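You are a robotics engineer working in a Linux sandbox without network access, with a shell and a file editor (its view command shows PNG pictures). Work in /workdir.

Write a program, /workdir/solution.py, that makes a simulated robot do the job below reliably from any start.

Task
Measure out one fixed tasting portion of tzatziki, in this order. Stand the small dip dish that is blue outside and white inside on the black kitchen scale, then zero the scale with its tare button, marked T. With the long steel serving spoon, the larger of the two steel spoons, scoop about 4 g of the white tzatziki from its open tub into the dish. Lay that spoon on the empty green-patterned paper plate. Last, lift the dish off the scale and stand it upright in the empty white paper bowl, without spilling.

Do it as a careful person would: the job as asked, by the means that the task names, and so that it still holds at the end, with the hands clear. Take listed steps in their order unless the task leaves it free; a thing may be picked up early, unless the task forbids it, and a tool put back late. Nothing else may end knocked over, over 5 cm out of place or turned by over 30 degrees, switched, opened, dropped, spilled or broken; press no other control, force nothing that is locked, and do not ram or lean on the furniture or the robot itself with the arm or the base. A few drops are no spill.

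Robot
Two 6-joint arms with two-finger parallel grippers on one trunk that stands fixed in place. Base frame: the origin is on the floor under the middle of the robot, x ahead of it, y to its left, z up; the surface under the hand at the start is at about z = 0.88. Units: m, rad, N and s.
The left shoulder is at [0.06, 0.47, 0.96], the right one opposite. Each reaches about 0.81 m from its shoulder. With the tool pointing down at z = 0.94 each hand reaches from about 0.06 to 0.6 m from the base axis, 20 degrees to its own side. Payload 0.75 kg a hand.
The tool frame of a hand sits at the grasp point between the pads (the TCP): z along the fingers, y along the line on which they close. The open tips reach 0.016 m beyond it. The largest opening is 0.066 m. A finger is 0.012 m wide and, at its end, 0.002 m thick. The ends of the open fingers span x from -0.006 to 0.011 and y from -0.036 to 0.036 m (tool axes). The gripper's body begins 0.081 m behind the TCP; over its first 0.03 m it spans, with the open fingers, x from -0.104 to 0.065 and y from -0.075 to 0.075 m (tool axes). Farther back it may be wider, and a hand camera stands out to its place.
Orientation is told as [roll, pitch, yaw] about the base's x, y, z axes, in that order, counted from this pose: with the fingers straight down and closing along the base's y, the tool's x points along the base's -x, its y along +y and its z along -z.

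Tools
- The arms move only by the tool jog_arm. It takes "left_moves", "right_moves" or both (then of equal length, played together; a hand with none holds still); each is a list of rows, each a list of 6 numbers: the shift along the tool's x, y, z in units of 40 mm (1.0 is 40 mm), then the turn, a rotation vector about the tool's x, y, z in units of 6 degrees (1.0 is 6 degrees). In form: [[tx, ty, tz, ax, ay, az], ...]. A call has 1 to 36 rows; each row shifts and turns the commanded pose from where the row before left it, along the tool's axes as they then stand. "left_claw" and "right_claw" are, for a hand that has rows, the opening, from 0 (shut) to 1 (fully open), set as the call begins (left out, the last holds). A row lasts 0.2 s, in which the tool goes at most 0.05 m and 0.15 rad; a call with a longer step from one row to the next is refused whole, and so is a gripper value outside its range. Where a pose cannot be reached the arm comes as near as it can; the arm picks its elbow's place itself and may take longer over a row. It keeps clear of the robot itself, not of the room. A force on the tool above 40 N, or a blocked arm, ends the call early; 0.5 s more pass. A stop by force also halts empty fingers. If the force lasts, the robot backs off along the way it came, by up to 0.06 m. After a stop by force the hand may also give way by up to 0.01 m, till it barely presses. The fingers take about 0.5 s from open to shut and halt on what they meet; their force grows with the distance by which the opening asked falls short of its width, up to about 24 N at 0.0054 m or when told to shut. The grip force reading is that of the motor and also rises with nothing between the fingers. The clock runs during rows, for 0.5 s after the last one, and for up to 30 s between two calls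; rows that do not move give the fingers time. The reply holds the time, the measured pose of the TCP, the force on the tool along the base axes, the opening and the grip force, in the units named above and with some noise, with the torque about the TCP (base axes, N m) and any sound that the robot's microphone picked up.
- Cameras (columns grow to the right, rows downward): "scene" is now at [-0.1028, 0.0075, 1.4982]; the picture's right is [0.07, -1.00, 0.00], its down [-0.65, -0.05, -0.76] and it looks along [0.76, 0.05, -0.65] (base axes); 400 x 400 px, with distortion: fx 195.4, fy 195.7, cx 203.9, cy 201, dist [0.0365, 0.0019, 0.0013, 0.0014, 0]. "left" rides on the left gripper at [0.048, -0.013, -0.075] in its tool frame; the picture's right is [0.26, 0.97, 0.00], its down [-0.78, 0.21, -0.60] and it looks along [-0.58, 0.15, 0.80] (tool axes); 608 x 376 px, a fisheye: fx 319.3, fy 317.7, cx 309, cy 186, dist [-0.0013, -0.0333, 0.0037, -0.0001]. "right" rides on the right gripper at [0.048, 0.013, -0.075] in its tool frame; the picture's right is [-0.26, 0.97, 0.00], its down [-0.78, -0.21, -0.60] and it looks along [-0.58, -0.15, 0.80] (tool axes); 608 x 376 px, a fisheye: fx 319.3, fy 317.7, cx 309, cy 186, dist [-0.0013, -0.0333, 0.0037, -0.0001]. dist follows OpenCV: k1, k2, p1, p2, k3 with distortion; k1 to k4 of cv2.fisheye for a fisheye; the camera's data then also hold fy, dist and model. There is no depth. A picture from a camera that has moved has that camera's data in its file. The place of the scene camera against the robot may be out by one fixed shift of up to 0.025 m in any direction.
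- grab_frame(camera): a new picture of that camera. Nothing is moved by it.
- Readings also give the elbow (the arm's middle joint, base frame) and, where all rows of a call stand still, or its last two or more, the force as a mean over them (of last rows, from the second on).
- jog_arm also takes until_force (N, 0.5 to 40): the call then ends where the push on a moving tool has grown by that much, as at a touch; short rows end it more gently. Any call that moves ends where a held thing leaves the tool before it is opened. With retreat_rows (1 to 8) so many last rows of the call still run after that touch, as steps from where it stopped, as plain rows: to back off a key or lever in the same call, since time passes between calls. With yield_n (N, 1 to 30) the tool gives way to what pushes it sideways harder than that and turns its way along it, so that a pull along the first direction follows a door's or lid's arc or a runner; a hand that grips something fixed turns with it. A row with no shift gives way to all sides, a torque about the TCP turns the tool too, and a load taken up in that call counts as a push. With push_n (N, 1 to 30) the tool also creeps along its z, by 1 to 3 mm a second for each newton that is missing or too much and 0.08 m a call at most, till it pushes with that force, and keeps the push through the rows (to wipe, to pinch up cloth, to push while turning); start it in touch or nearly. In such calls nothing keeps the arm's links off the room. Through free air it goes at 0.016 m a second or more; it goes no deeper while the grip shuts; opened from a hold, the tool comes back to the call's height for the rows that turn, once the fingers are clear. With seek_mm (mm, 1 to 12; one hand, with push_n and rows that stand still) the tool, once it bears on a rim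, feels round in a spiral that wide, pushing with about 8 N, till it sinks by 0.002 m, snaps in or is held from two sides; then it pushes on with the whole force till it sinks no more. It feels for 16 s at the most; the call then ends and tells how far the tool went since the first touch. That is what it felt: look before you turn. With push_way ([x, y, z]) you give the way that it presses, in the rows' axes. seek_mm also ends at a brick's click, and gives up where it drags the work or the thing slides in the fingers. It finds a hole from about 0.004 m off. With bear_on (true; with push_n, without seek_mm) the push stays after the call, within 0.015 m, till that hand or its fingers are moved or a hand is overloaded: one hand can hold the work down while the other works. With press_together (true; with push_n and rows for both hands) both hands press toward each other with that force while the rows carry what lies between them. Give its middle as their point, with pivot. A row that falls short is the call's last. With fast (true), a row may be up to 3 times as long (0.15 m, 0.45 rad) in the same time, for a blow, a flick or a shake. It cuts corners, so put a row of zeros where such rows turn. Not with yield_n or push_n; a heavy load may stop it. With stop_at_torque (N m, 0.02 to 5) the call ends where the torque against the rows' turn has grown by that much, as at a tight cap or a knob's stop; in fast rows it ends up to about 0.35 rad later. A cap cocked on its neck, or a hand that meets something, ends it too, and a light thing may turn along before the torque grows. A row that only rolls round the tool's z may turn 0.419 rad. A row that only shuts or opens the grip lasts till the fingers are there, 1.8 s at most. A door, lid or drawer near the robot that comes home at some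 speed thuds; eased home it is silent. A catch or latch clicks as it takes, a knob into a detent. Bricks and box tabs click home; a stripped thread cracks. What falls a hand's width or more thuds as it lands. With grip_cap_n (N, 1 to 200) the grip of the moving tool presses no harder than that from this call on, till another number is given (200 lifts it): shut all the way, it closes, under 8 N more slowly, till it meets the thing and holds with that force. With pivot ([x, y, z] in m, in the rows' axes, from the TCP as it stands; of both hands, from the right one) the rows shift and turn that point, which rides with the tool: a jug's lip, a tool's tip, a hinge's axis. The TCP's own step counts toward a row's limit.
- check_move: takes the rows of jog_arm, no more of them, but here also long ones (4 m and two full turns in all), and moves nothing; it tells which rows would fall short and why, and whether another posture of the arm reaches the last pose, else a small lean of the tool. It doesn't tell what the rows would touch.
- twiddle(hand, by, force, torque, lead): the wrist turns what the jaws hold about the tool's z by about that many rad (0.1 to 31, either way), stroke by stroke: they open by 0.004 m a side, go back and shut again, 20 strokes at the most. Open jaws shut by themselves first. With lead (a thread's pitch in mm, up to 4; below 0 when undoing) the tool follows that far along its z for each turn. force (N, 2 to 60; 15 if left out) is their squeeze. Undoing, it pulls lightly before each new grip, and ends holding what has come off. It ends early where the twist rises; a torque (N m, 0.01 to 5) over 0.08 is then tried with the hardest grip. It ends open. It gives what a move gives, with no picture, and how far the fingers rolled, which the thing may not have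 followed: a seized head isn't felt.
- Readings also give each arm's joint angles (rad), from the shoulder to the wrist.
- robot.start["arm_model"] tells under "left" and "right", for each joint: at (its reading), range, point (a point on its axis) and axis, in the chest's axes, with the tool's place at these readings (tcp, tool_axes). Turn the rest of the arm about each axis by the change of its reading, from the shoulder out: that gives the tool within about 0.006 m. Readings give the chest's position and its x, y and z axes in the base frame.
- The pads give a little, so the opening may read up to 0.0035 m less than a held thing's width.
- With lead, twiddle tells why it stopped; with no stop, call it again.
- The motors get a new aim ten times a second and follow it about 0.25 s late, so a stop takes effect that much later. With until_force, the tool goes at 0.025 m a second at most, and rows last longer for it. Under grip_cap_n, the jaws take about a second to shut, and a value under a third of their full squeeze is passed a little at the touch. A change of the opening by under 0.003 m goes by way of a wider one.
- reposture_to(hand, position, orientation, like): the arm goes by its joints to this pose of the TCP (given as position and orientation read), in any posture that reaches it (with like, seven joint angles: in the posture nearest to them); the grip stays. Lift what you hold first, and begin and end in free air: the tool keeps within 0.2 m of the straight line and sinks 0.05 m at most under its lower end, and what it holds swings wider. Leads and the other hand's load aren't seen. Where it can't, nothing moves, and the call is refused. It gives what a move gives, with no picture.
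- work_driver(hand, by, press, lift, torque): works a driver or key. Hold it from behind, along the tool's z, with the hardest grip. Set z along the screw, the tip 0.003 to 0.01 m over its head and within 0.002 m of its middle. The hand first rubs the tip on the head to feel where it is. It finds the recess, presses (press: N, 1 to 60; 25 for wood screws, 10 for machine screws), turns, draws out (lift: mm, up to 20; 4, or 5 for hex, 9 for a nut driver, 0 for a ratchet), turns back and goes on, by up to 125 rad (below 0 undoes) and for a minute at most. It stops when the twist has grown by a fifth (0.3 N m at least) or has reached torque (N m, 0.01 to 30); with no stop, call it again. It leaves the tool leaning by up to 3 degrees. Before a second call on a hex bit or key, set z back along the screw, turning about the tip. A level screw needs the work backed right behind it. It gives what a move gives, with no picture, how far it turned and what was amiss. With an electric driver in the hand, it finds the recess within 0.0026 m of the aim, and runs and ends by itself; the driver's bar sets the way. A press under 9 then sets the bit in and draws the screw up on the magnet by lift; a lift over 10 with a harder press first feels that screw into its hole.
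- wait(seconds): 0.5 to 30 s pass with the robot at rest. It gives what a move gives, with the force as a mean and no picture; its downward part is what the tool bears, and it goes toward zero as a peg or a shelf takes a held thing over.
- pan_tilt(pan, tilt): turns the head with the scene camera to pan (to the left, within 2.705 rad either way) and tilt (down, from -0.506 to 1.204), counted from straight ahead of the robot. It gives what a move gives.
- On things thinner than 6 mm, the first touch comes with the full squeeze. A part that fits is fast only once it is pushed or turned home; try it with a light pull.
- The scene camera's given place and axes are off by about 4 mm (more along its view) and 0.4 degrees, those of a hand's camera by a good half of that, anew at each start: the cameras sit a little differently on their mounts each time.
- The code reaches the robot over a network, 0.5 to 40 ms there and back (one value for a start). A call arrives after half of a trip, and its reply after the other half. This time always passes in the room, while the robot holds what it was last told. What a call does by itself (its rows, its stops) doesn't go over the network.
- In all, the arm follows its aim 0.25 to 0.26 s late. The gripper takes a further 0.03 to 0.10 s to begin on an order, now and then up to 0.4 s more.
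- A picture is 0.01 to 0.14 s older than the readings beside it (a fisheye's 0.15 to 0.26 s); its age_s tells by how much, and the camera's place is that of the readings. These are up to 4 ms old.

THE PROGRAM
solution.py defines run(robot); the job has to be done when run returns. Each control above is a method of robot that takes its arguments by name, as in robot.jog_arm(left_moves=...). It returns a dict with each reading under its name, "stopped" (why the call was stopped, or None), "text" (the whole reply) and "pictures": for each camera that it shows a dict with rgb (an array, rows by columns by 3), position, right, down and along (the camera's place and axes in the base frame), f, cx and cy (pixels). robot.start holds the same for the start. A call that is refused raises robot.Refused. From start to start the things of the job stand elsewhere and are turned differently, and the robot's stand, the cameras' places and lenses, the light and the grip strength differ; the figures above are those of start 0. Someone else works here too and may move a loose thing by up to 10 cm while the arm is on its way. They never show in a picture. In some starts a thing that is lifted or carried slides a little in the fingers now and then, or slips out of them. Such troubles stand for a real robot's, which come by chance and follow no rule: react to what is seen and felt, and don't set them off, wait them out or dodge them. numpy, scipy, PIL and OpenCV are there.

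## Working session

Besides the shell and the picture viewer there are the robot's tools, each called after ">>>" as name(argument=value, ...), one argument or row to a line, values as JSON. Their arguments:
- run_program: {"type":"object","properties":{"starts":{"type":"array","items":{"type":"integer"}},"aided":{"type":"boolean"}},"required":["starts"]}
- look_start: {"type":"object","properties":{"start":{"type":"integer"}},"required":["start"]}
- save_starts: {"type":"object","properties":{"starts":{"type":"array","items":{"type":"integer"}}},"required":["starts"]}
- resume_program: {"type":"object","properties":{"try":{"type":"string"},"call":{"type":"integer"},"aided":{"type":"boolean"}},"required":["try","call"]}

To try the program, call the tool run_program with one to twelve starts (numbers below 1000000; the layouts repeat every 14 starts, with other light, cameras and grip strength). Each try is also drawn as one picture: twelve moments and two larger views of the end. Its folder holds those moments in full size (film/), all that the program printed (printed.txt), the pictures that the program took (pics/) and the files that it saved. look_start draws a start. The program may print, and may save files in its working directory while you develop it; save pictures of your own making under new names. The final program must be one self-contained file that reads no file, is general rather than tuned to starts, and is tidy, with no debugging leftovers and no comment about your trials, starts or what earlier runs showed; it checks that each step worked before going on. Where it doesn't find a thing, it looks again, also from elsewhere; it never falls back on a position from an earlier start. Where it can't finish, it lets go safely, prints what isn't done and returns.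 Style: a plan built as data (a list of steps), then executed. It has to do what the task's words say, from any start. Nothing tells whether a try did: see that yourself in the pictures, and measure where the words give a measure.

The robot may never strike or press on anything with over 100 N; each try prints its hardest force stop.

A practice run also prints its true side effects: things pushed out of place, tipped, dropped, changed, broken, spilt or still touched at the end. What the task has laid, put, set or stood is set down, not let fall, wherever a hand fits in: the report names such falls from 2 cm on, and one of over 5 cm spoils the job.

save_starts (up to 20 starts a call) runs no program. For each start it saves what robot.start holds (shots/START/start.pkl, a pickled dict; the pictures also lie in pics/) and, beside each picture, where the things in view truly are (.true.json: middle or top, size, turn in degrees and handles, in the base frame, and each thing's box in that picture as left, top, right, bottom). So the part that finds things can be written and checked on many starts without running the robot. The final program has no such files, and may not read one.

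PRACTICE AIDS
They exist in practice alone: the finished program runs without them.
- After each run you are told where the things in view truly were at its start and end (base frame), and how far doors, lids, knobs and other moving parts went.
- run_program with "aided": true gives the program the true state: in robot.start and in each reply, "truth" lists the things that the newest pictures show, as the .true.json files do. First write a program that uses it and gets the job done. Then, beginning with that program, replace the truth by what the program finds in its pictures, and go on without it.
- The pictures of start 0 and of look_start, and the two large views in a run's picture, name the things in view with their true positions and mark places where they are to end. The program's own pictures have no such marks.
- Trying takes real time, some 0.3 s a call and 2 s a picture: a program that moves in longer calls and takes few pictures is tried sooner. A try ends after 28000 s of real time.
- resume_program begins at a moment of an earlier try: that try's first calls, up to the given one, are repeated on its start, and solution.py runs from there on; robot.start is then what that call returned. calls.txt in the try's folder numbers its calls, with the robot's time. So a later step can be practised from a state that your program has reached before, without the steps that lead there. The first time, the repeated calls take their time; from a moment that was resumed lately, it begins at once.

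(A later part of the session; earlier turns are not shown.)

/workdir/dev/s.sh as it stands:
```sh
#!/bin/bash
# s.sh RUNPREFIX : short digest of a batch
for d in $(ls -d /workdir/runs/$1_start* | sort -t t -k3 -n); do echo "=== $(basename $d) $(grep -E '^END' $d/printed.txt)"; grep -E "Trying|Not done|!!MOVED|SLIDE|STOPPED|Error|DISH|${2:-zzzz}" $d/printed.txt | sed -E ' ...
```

>>> run_program(
  starts=[122,150,164,114,118,119,116,117,124,125],
  aided=true,
)

```text
start 122: the program ran to its end; ended at 263 s after 190 calls; force stops 0; side effects: none; picture: runs/066_start122/film.png
truly, at the start (base frame, m): dip dish middle [0.438, -0.074, 0.895], turned 104.0 degrees; kitchen scale pan top [0.648, -0.2, 0.898], turned -90.0 degrees; kitchen scale tare button middle [0.544, -0.255, 0.899], slid to -0.0 (shut 0.0, open 0.002); serving spoon middle [0.465, 0.083, 0.89], turned 0.0 degrees; tzatziki tub middle [0.63, 0.0, 0.914], turned -90.0 degrees; paper plate middle [0.501, 0.346, 0.891], turned -44.0 degrees; paper bowl middle [0.46, -0.34, 0.901], turned -90.0 degrees; kitchen scale middle [0.63, -0.2, 0.889], turned -90.0 degrees
truly, at the end (base frame, m): dip dish middle [0.46, -0.34, 0.897], turned 101.0 degrees; kitchen scale pan top [0.648, -0.2, 0.898], turned -90.0 degrees; serving spoon middle [0.466, 0.324, 0.903], turned 28.0 degrees; tzatziki tub middle [0.63, 0.0, 0.914], turned -90.0 degrees; paper plate middle [0.507, 0.348, 0.891], turned -45.0 degrees; paper bowl middle [0.452, -0.341, 0.901], turned -89.0 degrees
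truly, parts that move: kitchen scale tare button slides from 0 (shut) to 2 (open) mm: -0 at the start, -0 to -0 on the way, -0 at the end
.....................................................................................................................................................................................................................................................................................................................................................................................................................................................................................................................................................................................................................................................................................................................................................................................................................................................................................................................................................................................................................................................................................................................................................................................................................................................................................................................................................................................................................................................................................................................................................................................................................................................................................................................................................................................................................................................................................................................................................................................................................................................................................................................................................................................................................................................................................................................................................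..............................................................................................................................................................................................................................................

start 150: the program ran to its end; ended at 198 s after 151 calls; force stops 0; side effects: none; picture: runs/066_start150/film.png
truly, at the start (base frame, m): dip dish middle [0.438, -0.074, 0.895], turned 104.0 degrees; kitchen scale pan top [0.648, -0.2, 0.898], turned -90.0 degrees; kitchen scale tare button middle [0.544, -0.255, 0.899], slid to -0.0 (shut 0.0, open 0.002); serving spoon middle [0.465, 0.083, 0.89], turned 0.0 degrees; tzatziki tub middle [0.63, 0.0, 0.914], turned -90.0 degrees; paper plate middle [0.501, 0.346, 0.891], turned -44.0 degrees; paper bowl middle [0.46, -0.34, 0.901], turned -90.0 degrees; kitchen scale middle [0.63, -0.2, 0.889], turned -90.0 degrees
truly, at the end (base frame, m): dip dish middle [0.458, -0.338, 0.897], turned 109.0 degrees; kitchen scale pan top [0.648, -0.2, 0.898], turned -90.0 degrees; serving spoon middle [0.467, 0.325, 0.903], turned 30.0 degrees; tzatziki tub middle [0.63, 0.0, 0.914], turned -90.0 degrees; paper plate middle [0.509, 0.351, 0.891], turned -43.0 degrees; paper bowl middle [0.453, -0.34, 0.901], turned -89.0 degrees
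truly, parts that move: kitchen scale tare button slides from 0 (shut) to 2 (open) mm: -0 at the start, -0 to -0 on the way, -0 at the end
.....................................................................................................................................................................................................................................................................................................................................................................................................................................................................................................................................................................................................................................................................................................................................................................................................................................................................................................................................................................................................................................................................................................................................................................................................................................................................................................................................................................................................................................................................................................................................................................................................................................................................................................................................................................................................................................................................................................................................................................................................................................................................................................................................................................................................................................................................................................................................................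..............................................................................................................................................................................................................................................

start 164: the program ran to its end; ended at 330 s after 211 calls; force stops 0; side effects: none; picture: runs/066_start164/film.png
truly, at the start (base frame, m): dip dish middle [0.438, -0.074, 0.895], turned 104.0 degrees; kitchen scale pan top [0.648, -0.2, 0.898], turned -90.0 degrees; kitchen scale tare button middle [0.544, -0.255, 0.899], slid to -0.0 (shut 0.0, open 0.002); serving spoon middle [0.465, 0.083, 0.89], turned 0.0 degrees; tzatziki tub middle [0.63, 0.0, 0.914], turned -90.0 degrees; paper plate middle [0.501, 0.346, 0.891], turned -44.0 degrees; paper bowl middle [0.46, -0.34, 0.901], turned -90.0 degrees; kitchen scale middle [0.63, -0.2, 0.889], turned -90.0 degrees
truly, at the end (base frame, m): dip dish middle [0.462, -0.338, 0.897], turned 105.0 degrees; kitchen scale pan top [0.648, -0.2, 0.898], turned -90.0 degrees; serving spoon middle [0.47, 0.325, 0.903], turned 29.0 degrees; tzatziki tub middle [0.63, 0.0, 0.914], turned -90.0 degrees; paper plate middle [0.511, 0.351, 0.891], turned -45.0 degrees; paper bowl middle [0.456, -0.338, 0.901], turned -89.0 degrees
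truly, parts that move: kitchen scale tare button slides from 0 (shut) to 2 (open) mm: -0 at the start, -0 to -0 on the way, -0 at the end
.....................................................................................................................................................................................................................................................................................................................................................................................................................................................................................................................................................................................................................................................................................................................................................................................................................................................................................................................................................................................................................................................................................................................................................................................................................................................................................................................................................................................................................................................................................................................................................................................................................................................................................................................................................................................................................................................................................................................................................................................................................................................................................................................................................................................................................................................................................................................................................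..............................................................................................................................................................................................................................................

start 114: the program ran to its end; ended at 187 s after 143 calls; force stops 0; side effects: none; picture: runs/066_start114/film.png
truly, at the start (base frame, m): dip dish middle [0.287, -0.058, 0.895], turned 33.0 degrees; kitchen scale pan top [0.498, -0.2, 0.898], turned -90.0 degrees; kitchen scale tare button middle [0.394, -0.255, 0.899], slid to -0.0 (shut 0.0, open 0.002); serving spoon middle [0.315, 0.083, 0.89], turned 0.0 degrees; tzatziki tub middle [0.536, 0.029, 0.914], turned 83.0 degrees; paper plate middle [0.383, 0.314, 0.891], turned -82.0 degrees; paper bowl middle [0.31, -0.34, 0.901], turned -90.0 degrees; kitchen scale middle [0.48, -0.2, 0.889], turned -90.0 degrees
truly, at the end (base frame, m): dip dish middle [0.317, -0.339, 0.897], turned 30.0 degrees; kitchen scale pan top [0.498, -0.2, 0.898], turned -90.0 degrees; serving spoon middle [0.348, 0.297, 0.903], turned 30.0 degrees; tzatziki tub middle [0.536, 0.029, 0.914], turned 83.0 degrees; paper plate middle [0.391, 0.319, 0.891], turned -82.0 degrees; paper bowl middle [0.312, -0.34, 0.901], turned -85.0 degrees; kitchen scale middle [0.48, -0.2, 0.889], turned -90.0 degrees
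truly, parts that move: kitchen scale tare button slides from 0 (shut) to 2 (open) mm: -0 at the start, -0 to -0 on the way, -0 at the end
.....................................................................................................................................................................................................................................................................................................................................................................................................................................................................................................................................................................................................................................................................................................................................................................................................................................................................................................................................................................................................................................................................................................................................................................................................................................................................................................................................................................................................................................................................................................................................................................................................................................................................................................................................................................................................................................................................................................................................................................................................................................................................................................................................................................................................................................................................................................................................................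..............................................................................................................................................................................................................................................

start 118: the program ran to its end; ended at 271 s after 196 calls; force stops 1, the hardest at 40 N; side effects: none; picture: runs/066_start118/film.png
truly, at the start (base frame, m): dip dish middle [0.284, -0.179, 0.895], turned 81.0 degrees; kitchen scale pan top [0.498, -0.2, 0.898], turned -90.0 degrees; kitchen scale tare button middle [0.394, -0.255, 0.899], slid to -0.0 (shut 0.0, open 0.002); serving spoon middle [0.315, 0.083, 0.89], turned 0.0 degrees; tzatziki tub middle [0.559, -0.001, 0.914], turned 76.0 degrees; paper plate middle [0.352, 0.306, 0.891], turned -4.0 degrees; paper bowl middle [0.31, -0.34, 0.901], turned -90.0 degrees; kitchen scale middle [0.48, -0.2, 0.889], turned -90.0 degrees
truly, at the end (base frame, m): dip dish middle [0.303, -0.336, 0.897], turned 79.0 degrees; kitchen scale pan top [0.498, -0.2, 0.898], turned -90.0 degrees; serving spoon middle [0.311, 0.283, 0.903], turned 31.0 degrees; tzatziki tub middle [0.559, -0.001, 0.914], turned 76.0 degrees; paper plate middle [0.349, 0.305, 0.891], turned -4.0 degrees; paper bowl middle [0.297, -0.334, 0.901], turned -87.0 degrees; kitchen scale middle [0.48, -0.2, 0.889], turned -90.0 degrees
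truly, parts that move: kitchen scale tare button slides from 0 (shut) to 2 (open) mm: -0 at the start, -0 to -0 on the way, -0 at the end
.....................................................................................................................................................................................................................................................................................................................................................................................................................................................................................................................................................................................................................................................................................................................................................................................................................................................................................................................................................................................................................................................................................................................................................................................................................................................................................................................................................................................................................................................................................................................................................................................................................................................................................................................................................................................................................................................................................................................................................................................................................................................................................................................................................................................................................................................................................................................................................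..............................................................................................................................................................................................................................................

start 119: the program ran to its end; ended at 196 s after 141 calls; force stops 0; side effects: none; picture: runs/066_start119/film.png
truly, at the start (base frame, m): dip dish middle [0.28, -0.113, 0.895], turned -45.0 degrees; kitchen scale pan top [0.498, -0.2, 0.898], turned -90.0 degrees; kitchen scale tare button middle [0.394, -0.255, 0.899], slid to -0.0 (shut 0.0, open 0.002); serving spoon middle [0.315, 0.083, 0.89], turned 0.0 degrees; tzatziki tub middle [0.525, 0.02, 0.914], turned 0.0 degrees; paper plate middle [0.352, 0.29, 0.891], turned 162.0 degrees; paper bowl middle [0.31, -0.34, 0.901], turned -90.0 degrees; kitchen scale middle [0.48, -0.2, 0.889], turned -90.0 degrees
truly, at the end (base frame, m): dip dish middle [0.309, -0.336, 0.897], turned -52.0 degrees; kitchen scale pan top [0.498, -0.2, 0.898], turned -90.0 degrees; serving spoon middle [0.304, 0.261, 0.903], turned 31.0 degrees; tzatziki tub middle [0.525, 0.02, 0.914], turned 0.0 degrees; paper plate middle [0.34, 0.282, 0.891], turned 160.0 degrees; paper bowl middle [0.304, -0.337, 0.901], turned -88.0 degrees; kitchen scale middle [0.48, -0.2, 0.889], turned -90.0 degrees
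truly, parts that move: kitchen scale tare button slides from 0 (shut) to 2 (open) mm: -0 at the start, -0 to -0 on the way, -0 at the end
.....................................................................................................................................................................................................................................................................................................................................................................................................................................................................................................................................................................................................................................................................................................................................................................................................................................................................................................................................................................................................................................................................................................................................................................................................................................................................................................................................................................................................................................................................................................................................................................................................................................................................................................................................................................................................................................................................................................................................................................................................................................................................................................................................................................................................................................................................................................................................................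..............................................................................................................................................................................................................................................

start 116: the program ran to its end; ended at 198 s after 151 calls; force stops 0; side effects: none; picture: runs/066_start116/film.png
truly, at the start (base frame, m): dip dish middle [0.265, -0.018, 0.895], turned -133.0 degrees; kitchen scale pan top [0.498, -0.15, 0.898], turned -90.0 degrees; kitchen scale tare button middle [0.394, -0.205, 0.899], slid to -0.0 (shut 0.0, open 0.002); serving spoon middle [0.315, 0.133, 0.89], turned 0.0 degrees; tzatziki tub middle [0.535, 0.073, 0.914], turned 0.0 degrees; paper plate middle [0.36, 0.418, 0.891], turned -116.0 degrees; paper bowl middle [0.31, -0.29, 0.901], turned -90.0 degrees; kitchen scale middle [0.48, -0.15, 0.889], turned -90.0 degrees; tzatziki tub lid middle [0.7, 0.1, 0.885], turned -90.0 degrees
truly, at the end (base frame, m): dip dish middle [0.308, -0.289, 0.897], turned -133.0 degrees; kitchen scale pan top [0.498, -0.15, 0.898], turned -90.0 degrees; kitchen scale tare button middle [0.394, -0.205, 0.899], slid to -0.0 (shut 0.0, open 0.002); serving spoon middle [0.335, 0.396, 0.903], turned 40.0 degrees; tzatziki tub middle [0.535, 0.073, 0.914], turned 0.0 degrees; paper plate middle [0.366, 0.423, 0.891], turned -116.0 degrees; paper bowl middle [0.301, -0.291, 0.901], turned -88.0 degrees; kitchen scale middle [0.48, -0.15, 0.889], turned -90.0 degrees
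truly, parts that move: kitchen scale tare button slides from 0 (shut) to 2 (open) mm: -0 at the start, -0 to -0 on the way, -0 at the end
.....................................................................................................................................................................................................................................................................................................................................................................................................................................................................................................................................................................................................................................................................................................................................................................................................................................................................................................................................................................................................................................................................................................................................................................................................................................................................................................................................................................................................................................................................................................................................................................................................................................................................................................................................................................................................................................................................................................................................................................................................................................................................................................................................................................................................................................................................................................................................................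..............................................................................................................................................................................................................................................

start 117: the program ran to its end; ended at 208 s after 153 calls; force stops 0; side effects: none; picture: runs/066_start117/film.png
truly, at the start (base frame, m): dip dish middle [0.288, -0.125, 0.895], turned 168.0 degrees; kitchen scale pan top [0.498, -0.15, 0.898], turned -90.0 degrees; kitchen scale tare button middle [0.394, -0.205, 0.899], slid to -0.0 (shut 0.0, open 0.002); serving spoon middle [0.315, 0.133, 0.89], turned 0.0 degrees; tzatziki tub middle [0.552, 0.069, 0.914], turned -179.0 degrees; paper plate middle [0.366, 0.341, 0.891], turned -87.0 degrees; paper bowl middle [0.31, -0.29, 0.901], turned -90.0 degrees; kitchen scale middle [0.48, -0.15, 0.889], turned -90.0 degrees
truly, at the end (base frame, m): dip dish middle [0.309, -0.288, 0.897], turned 162.0 degrees; kitchen scale pan top [0.498, -0.15, 0.898], turned -90.0 degrees; kitchen scale tare button middle [0.394, -0.205, 0.899], slid to -0.0 (shut 0.0, open 0.002); serving spoon middle [0.322, 0.318, 0.903], turned 28.0 degrees; tzatziki tub middle [0.552, 0.069, 0.914], turned -179.0 degrees; paper plate middle [0.36, 0.336, 0.891], turned -87.0 degrees; paper bowl middle [0.307, -0.289, 0.901], turned -89.0 degrees; kitchen scale middle [0.48, -0.15, 0.889], turned -90.0 degrees
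truly, parts that move: kitchen scale tare button slides from 0 (shut) to 2 (open) mm: -0 at the start, -0 to -0 on the way, -0 at the end
.....................................................................................................................................................................................................................................................................................................................................................................................................................................................................................................................................................................................................................................................................................................................................................................................................................................................................................................................................................................................................................................................................................................................................................................................................................................................................................................................................................................................................................................................................................................................................................................................................................................................................................................................................................................................................................................................................................................................................................................................................................................................................................................................................................................................................................................................................................................................................................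..............................................................................................................................................................................................................................................

start 124: the program ran to its end; ended at 185 s after 145 calls; force stops 0; side effects: none; picture: runs/066_start124/film.png
truly, at the start (base frame, m): dip dish middle [0.276, -0.058, 0.895], turned -100.0 degrees; kitchen scale pan top [0.498, -0.1, 0.898], turned -90.0 degrees; kitchen scale tare button middle [0.394, -0.155, 0.899], slid to -0.0 (shut 0.0, open 0.002); serving spoon middle [0.315, 0.183, 0.89], turned 0.0 degrees; tzatziki tub middle [0.525, 0.141, 0.914], turned -98.0 degrees; paper plate middle [0.381, 0.395, 0.891], turned -5.0 degrees; paper bowl middle [0.31, -0.24, 0.901], turned -90.0 degrees; kitchen scale middle [0.48, -0.1, 0.889], turned -90.0 degrees; tzatziki tub lid middle [0.7, 0.15, 0.885], turned -90.0 degrees
truly, at the end (base frame, m): dip dish middle [0.308, -0.24, 0.897], turned -95.0 degrees; kitchen scale pan top [0.498, -0.1, 0.898], turned -90.0 degrees; kitchen scale tare button middle [0.394, -0.155, 0.899], slid to -0.0 (shut 0.0, open 0.002); serving spoon middle [0.353, 0.377, 0.903], turned 35.0 degrees; tzatziki tub middle [0.525, 0.141, 0.914], turned -98.0 degrees; paper plate middle [0.389, 0.4, 0.891], turned -3.0 degrees; paper bowl middle [0.303, -0.242, 0.901], turned -90.0 degrees; kitchen scale middle [0.48, -0.1, 0.889], turned -90.0 degrees
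truly, parts that move: kitchen scale tare button slides from 0 (shut) to 2 (open) mm: -0 at the start, -0 to -0 on the way, -0 at the end
.....................................................................................................................................................................................................................................................................................................................................................................................................................................................................................................................................................................................................................................................................................................................................................................................................................................................................................................................................................................................................................................................................................................................................................................................................................................................................................................................................................................................................................................................................................................................................................................................................................................................................................................................................................................................................................................................................................................................................................................................................................................................................................................................................................................................................................................................................................................................................................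..............................................................................................................................................................................................................................................

start 125: the program ran to its end; ended at 194 s after 152 calls; force stops 0; side effects: none; picture: runs/066_start125/film.png
truly, at the start (base frame, m): dip dish middle [0.311, -0.085, 0.895], turned -84.0 degrees; kitchen scale pan top [0.498, -0.15, 0.898], turned -90.0 degrees; kitchen scale tare button middle [0.394, -0.205, 0.899], slid to -0.0 (shut 0.0, open 0.002); serving spoon middle [0.315, 0.133, 0.89], turned 0.0 degrees; tzatziki tub middle [0.522, 0.028, 0.914], turned 81.0 degrees; paper plate middle [0.415, 0.321, 0.891], turned -90.0 degrees; paper bowl middle [0.31, -0.29, 0.901], turned -90.0 degrees; kitchen scale middle [0.48, -0.15, 0.889], turned -90.0 degrees
truly, at the end (base frame, m): dip dish middle [0.305, -0.282, 0.897], turned -84.0 degrees; kitchen scale pan top [0.498, -0.15, 0.898], turned -90.0 degrees; kitchen scale tare button middle [0.394, -0.205, 0.899], slid to -0.0 (shut 0.0, open 0.002); serving spoon middle [0.387, 0.303, 0.903], turned 29.0 degrees; tzatziki tub middle [0.522, 0.028, 0.914], turned 81.0 degrees; paper plate middle [0.426, 0.326, 0.891], turned -91.0 degrees; paper bowl middle [0.304, -0.285, 0.901], turned -87.0 degrees; kitchen scale middle [0.48, -0.15, 0.889], turned -90.0 degrees
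truly, parts that move: kitchen scale tare button slides from 0 (shut) to 2 (open) mm: -0 at the start, -0 to -0 on the way, -0 at the end
.....................................................................................................................................................................................................................................................................................................................................................................................................................................................................................................................................................................................................................................................................................................................................................................................................................................................................................................................................................................................................................................................................................................................................................................................................................................................................................................................................................................................................................................................................................................................................................................................................................................................................................................................................................................................................................................................................................................................................................................................................................................................................................................................................................................................................................................................................................................................................................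..............................................................................................................................................................................................................................................
```

```bash
cd /workdir/dev; ./s.sh 066 "^X .*False|BLOCKED|regrip" 20 | grep -v -E "paper plate|paper bowl|SLIDE" | cut -c1-170
```

```text
=== 066_start114 END real 528
 !!MOVED serving spoon [315. 83. 890.] [35. 14. 1.] 12.0
 !!MOVED serving spoon [350. 97. 891.] [-39. -7. -1.] 0.0
=== 066_start116 END real 502
 !!MOVED serving spoon [315. 133. 890.] [73. 55. 1.] -2.0
 !!MOVED serving spoon [388. 188. 891.] [-79. 0. -1.] -1.0
=== 066_start117 END real 524
 !!MOVED serving spoon [315. 133. 890.] [29. 16. 1.] 10.0
 !!MOVED serving spoon [344. 149. 891.] [-35. 3. -1.] 0.0
=== 066_start118 END real 601
 !!MOVED serving spoon [315. 83. 890.] [33. 13. 1.] 5.0
 !!MOVED serving spoon [348. 96. 891.] [-39. -1. -1.] 0.0
 STOPPED 144 stopped in row 5 (right hand): the force on the tool passed its limit at 40 N (the readings are from after the stop); the commanded pose is now the measured 
Trying to stand the dish in the bowl: the right arm didn't finish its move (stopped in row 5 (right hand): the force on the tool passed its limit at 40 N (the readings ar
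=== 066_start119 END real 453
 !!MOVED serving spoon [315. 83. 890.] [50. 15. 1.] 7.0
 !!MOVED serving spoon [365. 98. 891.] [-56. -4. -1.] 0.0
=== 066_start122 END real 614
 BLOCKED left c 54 n 2 gap 5.5 within 4.0 [551.9 123.1 910. ]
 !!MOVED serving spoon [465. 83. 890.] [80. 40. 1.] -16.0
 !!MOVED serving spoon [545. 123. 891.] [-87. -2. -1.] 0.0
Trying to stand the dish in the bowl: the dish isn't in the fingers.
=== 066_start124 END real 525
 !!MOVED dip dish [276. -58. 895.] [14. 78. 0.] -100.0
 !!MOVED serving spoon [315. 183. 890.] [41. 29. 1.] 9.0
 !!MOVED serving spoon [356. 212. 891.] [-48. 0. -1.] 0.0
=== 066_start125 END real 512
 !!MOVED serving spoon [315. 133. 890.] [63. 18. 1.] -14.0
 !!MOVED serving spoon [378. 151. 891.] [-66. -10. -1.] -1.0
=== 066_start150 END real 563
 !!MOVED serving spoon [465. 83. 890.] [43. 50. 1.] -2.0
 !!MOVED serving spoon [508. 133. 891.] [-49. -3. -1.] -1.0
=== 066_start164 END real 803
 !!MOVED serving spoon [465. 83. 890.] [43. 31. 1.] 4.0
Trying to setup: the spoon isn't in the fingers.
 !!MOVED serving spoon [508. 114. 891.] [36. 23. 0.] 6.0
 !!MOVED serving spoon [544. 137. 891.] [2. -38. 0.] 6.0
Trying to take: the spoon isn't where it was.
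Trying to take: the spoon isn't where it was.
 !!MOVED serving spoon [546. 99. 891.] [-90. -1. -1.] -2.0
```

```bash
cd /workdir/dev; f(){ grep -v '^\.\.\.' ../runs/$1/printed.txt | sed -E 's/ +/ /g; s/\[ /[/g; s/ \]/]/g' | awk -v p="$2" '$0~p{f=1} f' | sed -E 's/(plate|tub|scale):[0-9.]+ ?//g; s/\[(plate|tub|scale|spoon) [0-9.]+\](\([^)]*\))? ?//g; s/spoon:[0-9.]+\([^)]*\)//' | head -$3 | cut -c1-170; echo; }; f 066_start118 "X lay" 44; f 066_start122 "X lay" 44
```

```text
X lay True
## checkpoint move_dish call 122 t 171.4 real 407
 L39 c123 t171 scene bowl:1.00 dish:1.00([0.2 0.1 -0.6] tilt0/0) 
 L40 c124 t171 scene bowl:1.00 dish:1.00([0.2 0.1 -0.6] tilt0/0) 
 m c125 right n1 to[448.7 -200.9 1029.9] miss[-0.7 2.1 -3.7][-1. 0.5 0.1] w66.0 F[-11.5, -10.7, -3.1]
 L41 c126 t177 right dish:1.00([0.3 0.1 -0.6] tilt0/0) 
 m c127 right n1 to[445.3 -200.7 959.2] miss[-1. 0.8 2.5][0.3 -0.2 0.1] w66.0 F[1.7, 0.9, 6.3]
 L42 c128 t178 right dish:1.00([0.4 0.1 -0.6] tilt0/0) 
 m c129 right n1 to[447.6 -200.7 953.6] miss[-0.8 0.9 -1.7][-0. -0.2 0.1] w66.0 F[0.9, 0.7, 5.1]
 L43 c130 t180 right dish:1.00([0.5 0.1 -0.6] tilt0/0) 
 m c132 right n1 to[449.2 -200.7 949.9] miss[-1.2 0.1 -0.8][0.1 0.3 -0.1] w25.9 F[-10.2, -10.1, -2.6]
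 m c133 right n1 to[460.4 -200.7 922.1] miss[-0. 0.1 0.3][-0.2 0.1 0.2] w25.9 F[-0.3, -0.6, 5.3]
 m c135 right n1 to[461. -198.2 943.4] miss[-0.1 -0. -3.9][-0.4 0.8 0.2] w9.1 F[0.9, 0.6, -10.4]
 L44 c136 t186 right dish:0.98([-2. -0.6 0.6] tilt8/7) 
 m c137 right n1 to[498.4 -200.4 955.] miss[-0.6 0.4 1.3][0.3 -0.3 0.1] w13.4 F[13.6, 11.6, -0.1]
 m c139 right n2 to[308.2 -340.7 955.] miss[-1.3 -0.9 -3.5][-0.6 0.4 -0.1] w13.2 F[-1.0, -5.1, -1.5]
 SLIDE dish right camera
 L45 c140 t193 right bowl:0.88 dish:0.88([-2.7 -4.8 2.9] tilt21/24) 
 L46 c141 t193 scene bowl:0.68 [dish 0.6]([-2.7 -4.8 2.9] tilt21/24) 
## checkpoint set_dish_down call 141 t 193.4 real 456
 m c143 right n2 to[308.6 -340.6 891.1] miss[-1.2 -0.5 0.7][0.6 -0. -0.4] w8.4 F[1.3, 11.4, -5.1]
 STOPPED 144 stopped in row 5 (right hand): the force on the tool passed its limit at 40 N (the readings are from after the stop); the commanded pose is now the measured 
 FELL aim [261. -319.1 899.4] miss [1.6 -2.5 0.6 4.4 5.4 17.] q [73.3 -17.3 155.9 -72. 53. 40.9] aimed [72.9 -14.6 156.7 -71.1 51.4 41.7] time: 199.3 | left_position: [0.
Trying to stand the dish in the bowl: the right arm didn't finish its move (stopped in row 5 (right hand): the force on the tool passed its limit at 40 N (the readings ar
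 m c146 right n1 to[313.7 -337.2 955.] miss[-1.8 -1.6 -3.6][0.1 0.7 -0.2] w8.4 F[0.1, 2.1, -10.5]
 m c148 right n2 to[498.9 -200.7 955.] miss[2. -0.8 -2.5][-0.5 0.3 -0.] w8.4 F[0.2, 1.0, -8.1]
## checkpoint set_dish_down call 148 t 207.9 real 486
 m c150 right n2 to[498.9 -200.7 905.1] miss[-1.4 -1.8 -1.4][-0.1 0.2 -0.3] w8.4 F[-2.3, -1.6, 2.9]
 m c151 right n1 to[498.9 -200.7 893.1] miss[0.6 0.6 0.1][0.1 -0.1 0.] w8.4 F[0.2, 2.1, 4.7]
 m c154 right n2 to[453.5 -195. 933.8] miss[-0.1 0.6 2.3][0.2 0. 0.] w25.4 F[4.1, 5.0, -6.7]
 m c155 right n1 to[444.4 -195.8 961.6] miss[-0.2 -1.3 -1.1][-0.1 -0.1 0.1] w25.4 F[3.3, 2.5, -8.8]
 m c156 right n1 to[444.2 -197. 1010.] miss[0.1 0.4 -0.1][-0. 0.1 -0.2] w25.4 F[1.9, 0.5, -8.5]
 m c158 right n1 to[443.8 -195.7 1060.] miss[-0.6 -0.7 -2.1][0. 0. -0.1] w65.5 F[1.1, 1.6, -7.8]
 m c159 right n1 to[270. -420. 1120.] miss[-0.1 -3.3 2.9][0.4 -0.6 -0.3] w65.5 F[8.7, 3.0, 2.9]
## checkpoint move_dish call 159 t 226.4 real 515
 !!MOVED paper bowl [310. -340. 901.] [-5. 3. 0.] -88.0
 L47 c160 t226 scene [bowl 1.0] dish:1.00([-0.6 -0.9 -0.7] tilt0/0) 
 SEARCH scene bowl (array([303.6, -338.7, 880.]), array([-4.9, 2.1, -1.2]))
 L48 c161 t226 scene bowl:1.00 dish:1.00([-0.6 -0.8 -0.7] tilt0/0) 
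 m c163 right n2 to[451.4 -191.7 1029.9] miss[0.5 1.7 -3.][-0.3 0.1 0.] w65.5 F[0.3, 1.7, -5.9]
 L49 c164 t233 right dish:1.00([0.2 -0.3 -0.6] tilt0/0) 
 m c165 right n1 to[448.4 -191. 959.2] miss[-0.2 1.5 2.5][0.3 -0.2 0.1] w65.5 F[1.4, 0.7, 6.7]
 L50 c166 t234 right [dish 0.9]([54.3 -8.3 -0.6] tilt0/0) 
 SEARCH right dish (array([472. , -186.8, 897.8]), array([-29.9, 4.3, 0.7]))

X lay True
## checkpoint move_dish call 123 t 174.3 real 443
 L37 c124 t174 scene bowl:1.00 dish:1.00([0.1 0.2 -0.8] tilt0/0) 
 L38 c125 t174 scene bowl:1.00 dish:1.00([0. 0.2 -0.8] tilt0/0) 
 m c128 right n3 to[595.8 -209.9 1030.4] miss[-1.3 0.6 -3.2][-0.2 0.4 0.] w65.8 F[-7.5, -4.2, -9.8]
 L39 c129 t180 right dish:1.00([0.3 0.3 -0.8] tilt0/0) 
 m c131 right n2 to[601.9 -205.9 959.7] miss[0.1 -0. -4.8][-0.3 0.4 -0.1] w65.8 F[-23.8, -13.4, -5.4]
 L40 c132 t183 right dish:1.00([0.3 0.4 -0.8] tilt0/0) 
 m c133 right n1 to[604.2 -205.2 954.2] miss[0.4 1.7 4.][0.4 -0.2 -0.1] w65.8 F[-11.2, -5.3, -0.5]
 L41 c134 t184 right dish:1.00([0.4 0.5 -0.8] tilt0/0) 
 m c136 right n1 to[605.7 -204.8 950.5] miss[0.2 -0. -0.9][-0. -0. 0.3] w26.0 F[7.1, 4.0, 5.9]
 m c137 right n1 to[616.5 -201.9 922.7] miss[-0.4 -1.3 -1.][-0.1 0. 0.1] w26.0 F[-23.5, -10.9, -2.5]
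 m c140 right n2 to[616.3 -200.6 944.] miss[0.9 0.9 -1.2][0.1 0.1 0.1] w9.6 F[6.5, 3.1, -5.5]
 L42 c141 t192 right dish:0.87([-3.4 -0.8 0.2] tilt4/6) 
 m c142 right n1 to[653.8 -192.3 955.] miss[0.3 -0.6 -0.1][0.1 -0.2 0.] w16.1 F[28.9, 15.9, 3.9]
Trying to stand the dish in the bowl: the dish isn't in the fingers.
 m c145 right n2 to[653. -192. 934.] miss[-0.9 -0.5 2.1][-0.1 -0. -0.] w15.1 F[-8.9, -4.8, 1.5]
 m c146 right n1 to[653.7 -191.9 934.] miss[1.1 1.1 3.5][0.4 -0.5 0.1] w15.1 F[-15.3, -7.9, -1.9]
## checkpoint set_dish_down call 146 t 199.0 real 498
 m c147 right n1 to[653.7 -191.9 905.7] miss[0.6 -0.4 2.4][-0. -0.3 0.] w3.4 F[8.6, 5.3, 9.3]
 m c148 right n1 to[653.7 -191.9 893.7] miss[4. 0.9 14.2][0.3 -1.5 0.2] w3.4 F[9.2, 4.9, 15.3]
 m c152 right n3 to[617.2 -199.7 934.] miss[0.6 0.9 3.][0.4 -0.3 0.] w25.5 F[27.0, 13.2, 2.0]
 m c153 right n1 to[612. -200.9 964.7] miss[-0.1 -2.1 -2.9][0. 0.1 -0.4] w25.5 F[-0.7, -0.2, -7.8]
 m c154 right n1 to[611.9 -203. 1010.] miss[-0.4 0.9 -1.5][0.1 0.5 0.] w25.5 F[-18.7, -9.2, -8.3]
 m c156 right n1 to[593.6 -210.8 1060.] miss[0.4 -1.3 3.2][0. -0.3 -0.2] w65.5 F[-3.3, -1.8, -9.8]
 m c157 right n1 to[270. -420. 1120.] miss[-2.8 -3.3 4.5][0.5 -1.8 0.5] w65.5 F[9.4, 3.9, 8.2]
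## checkpoint move_dish call 157 t 219.4 real 530
 L43 c158 t219 scene bowl:1.00 dish:1.00([-1.2 0.4 -0.8] tilt0/0) 
 L44 c159 t219 scene bowl:1.00 dish:1.00([-1.1 0.4 -0.8] tilt0/0) 
 m c161 right n2 to[596.1 -214.1 1030.5] miss[0.6 0.4 2.3][0.1 0.2 -0.2] w65.5 F[7.8, 5.0, 0.2]
 L45 c162 t225 right dish:1.00([0.1 0.4 -1.] tilt0/0) 
 m c163 right n1 to[612.1 -206.5 959.6] miss[1.6 -0.9 1.1][0.3 -0.4 0.2] w65.5 F[4.3, 3.8, 6.6]
 L46 c164 t226 right dish:1.00([0.1 0.5 -0.9] tilt0/0) 
 m c165 right n1 to[614.1 -205.7 954.2] miss[0.1 -1.2 -2.4][-0.4 0.1 -0.2] w65.5 F[-25.6, -13.5, -5.7]
 L47 c166 t227 right dish:1.00([0.1 0.5 -0.8] tilt0/0) 
 m c168 right n1 to[615.7 -205.1 950.5] miss[-1.1 0.3 -0.7][0.2 0.4 0.2] w26.5 F[-21.3, -10.5, -2.9]
 m c169 right n1 to[626.2 -201.3 922.7] miss[-0. 1.9 -0.1][-0.2 0.1 0.3] w26.5 F[-24.4, -11.6, -2.5]
 m c172 right n2 to[628.5 -196.2 947.4] miss[1.2 1. 1.][0. -0.1 0.3] w9.4 F[-3.7, -0.7, -9.7]
 SLIDE dish right camera
 L48 c173 t235 right dish:0.87([-2.1 -1.3 -0.4] tilt5/6) 
 m c174 right n1 to[666.2 -186. 955.] miss[-0.4 -0.1 0.3][0.3 0. -0.1] w9.4 F[31.8, 15.8, 4.7]
 m c176 right n2 to[468.1 -339.3 955.] miss[-1.1 -2.1 -1.5][-0.2 0.1 -0.] w9.4 F[-4.8, -2.6, -0.4]
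 L49 c177 t242 right [bowl 0.3] dish:1.00([0.3 -2.1 -1.2] tilt2/2) 
 L50 c178 t242 scene bowl:0.75 [dish 0.6]([0.3 -2.1 -1.2] tilt2/2) 
```

```bash
cd /workdir/dev; wc -l src/*; cat src/a_base.py; cat mk.py
```

```text
  108 src/a_base.py
  141 src/b_shapes.py
  190 src/c_picture.py
  242 src/d_world.py
   52 src/e_display.py
  149 src/f_body.py
  662 src/g_job.py
 1544 total
import itertools

import cv2
import numpy as np

HANDS = ("left", "right")
TABLE = 0.88
UP = np.array([0.0, 0.0, 1.0])


class Trouble(Exception):
    """A step did not work."""


# ---------------------------------------------------------------- poses (4 x 4 matrices)

def unit(v):
    return v / (np.linalg.norm(v, axis=-1, keepdims=True) + 1e-12)


def turn(vector):
    return cv2.Rodrigues(np.array(vector, float))[0]


def about(axis, degrees):
    return turn(np.eye(3)["xyz".index(axis)] * np.radians(degrees))


def pose(rotation=np.eye(3), position=(0, 0, 0)):
    matrix = np.eye(4)
    matrix[:3, :3], matrix[:3, 3] = rotation, position
    return matrix


def pose_of_axes(axes, position):
    u, _, v = np.linalg.svd(np.array(axes, float).T)
    return pose(u @ v, position)


def inverse(frame):
    return pose(frame[:3, :3].T, -frame[:3, :3].T @ frame[:3, 3])


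def carry(frame, points):
    return np.asarray(points) @ frame[:3, :3].T + frame[:3, 3]


def shifted(frame, shift):
    return pose(frame[:3, :3], frame[:3, 3] + shift)


def nudged(frame, twist):
    """The frame turned about its own origin by twist[:3] and shifted by twist[3:]."""
    return pose(turn(twist[:3]) @ frame[:3, :3], frame[:3, 3] + twist[3:])


def twist_between(start, end):
    rotation = cv2.Rodrigues(end[:3, :3] @ start[:3, :3].T)[0].ravel()
    return np.r_[rotation, end[:3, 3] - start[:3, 3]]


def gap(one, other):
    """How far apart two poses are, in metres; a turn counts with a lever of 0.15 m."""
    return np.linalg.norm(twist_between(one, other) * [0.15, 0.15, 0.15, 1, 1, 1])


def bearing(vector):
    return np.degrees(np.arctan2(vector[1], vector[0]))


def spread(degrees, metres):
    """Standard deviations of a twist."""
    return np.r_[np.radians(degrees) * np.ones(3), np.array(metres) * np.ones(3)]


class Chain:
    """Kinematics of one arm, from the model that the robot gives."""

    def __init__(self, model, chest):
        self.used = [i for i, axis in enumerate(model["axis"]) if any(axis)]
        self.home = np.array(model["at"])[self.used]
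        self.limits = np.array(model["range"])[self.used].T
        self.points = np.array(model["point"])[self.used] + chest
        self.axes = unit(np.array(model["axis"])[self.used])
        self.tool = pose_of_axes(model["tool_axes"], np.array(model["tcp"]) + chest)

    def forward(self, joints):
        """The tool's pose, and a point on and the direction of each joint's axis."""
        frame, points, axes = np.eye(4), [], []
        for point, axis, angle in zip(self.points, self.axes, joints - self.home):
            points.append(carry(frame, point))
            axes.append(frame[:3, :3] @ axis)
            rotation = turn(axis * angle)
            frame = frame @ pose(rotation, point - rotation @ point)
        return frame @ self.tool, np.array(points), np.array(axes)

    def solve(self, goal, joints):
        """Joint angles near the given ones that reach the goal, or None."""
        weights = np.array([0.2, 0.2, 0.2, 1, 1, 1])
        for _ in range(30):
            tool, points, axes = self.forward(joints)
            error = twist_between(tool, goal) * weights
            if np.linalg.norm(error) < 1e-4:
                return joints
            slope = (np.hstack([axes, np.cross(axes, tool[:3, 3] - points)]) * weights).T
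            step = np.linalg.solve(slope.T @ slope + 1e-5 * np.eye(6), slope.T @ error)
            joints = np.clip(joints + step * min(1, 0.4 / np.abs(step).max()), *self.limits)
        return None
import sys,glob,base64,py_compile
# usage: mk.py [final] [resume=RUN:CALL] [first=N] [last=N] [exp=file] [quiet]
a=dict((x.split('=')+[1])[:2] for x in sys.argv[1:])
s=''.join(open(f).read() for f in sorted(glob.glob('/workdir/dev/src/[a-y]_*.py')))
if 'final' in a: s=''.join(l for l in s.splitlines(True) if 'picture.note' not in l)
else:
    s+=open('/workdir/dev/zdev.py').read()
    if 'resume' in a:
        r,c=a['resume'].split(':'); s+='RESUME=%r\n'%base64.b64encode(open(f'/workdir/runs/{r}/state_{c}.pkl','rb').read())
    for k in('first','last'):
        if k in a: s+=f'{k.upper()}={a[k]}\n'
    if 'dry' in a: s+='DRY=True\n'
    if 'quiet' in a: s+='VERBOSE=False\n'
    if 'exp' in a: s+=open('/workdir/dev/'+a['exp']).read()+'\nEXPERIMENT=experiment\n'
open('/workdir/solution.py','w').write(s); py_compile.compile('/workdir/solution.py',doraise=True)
```

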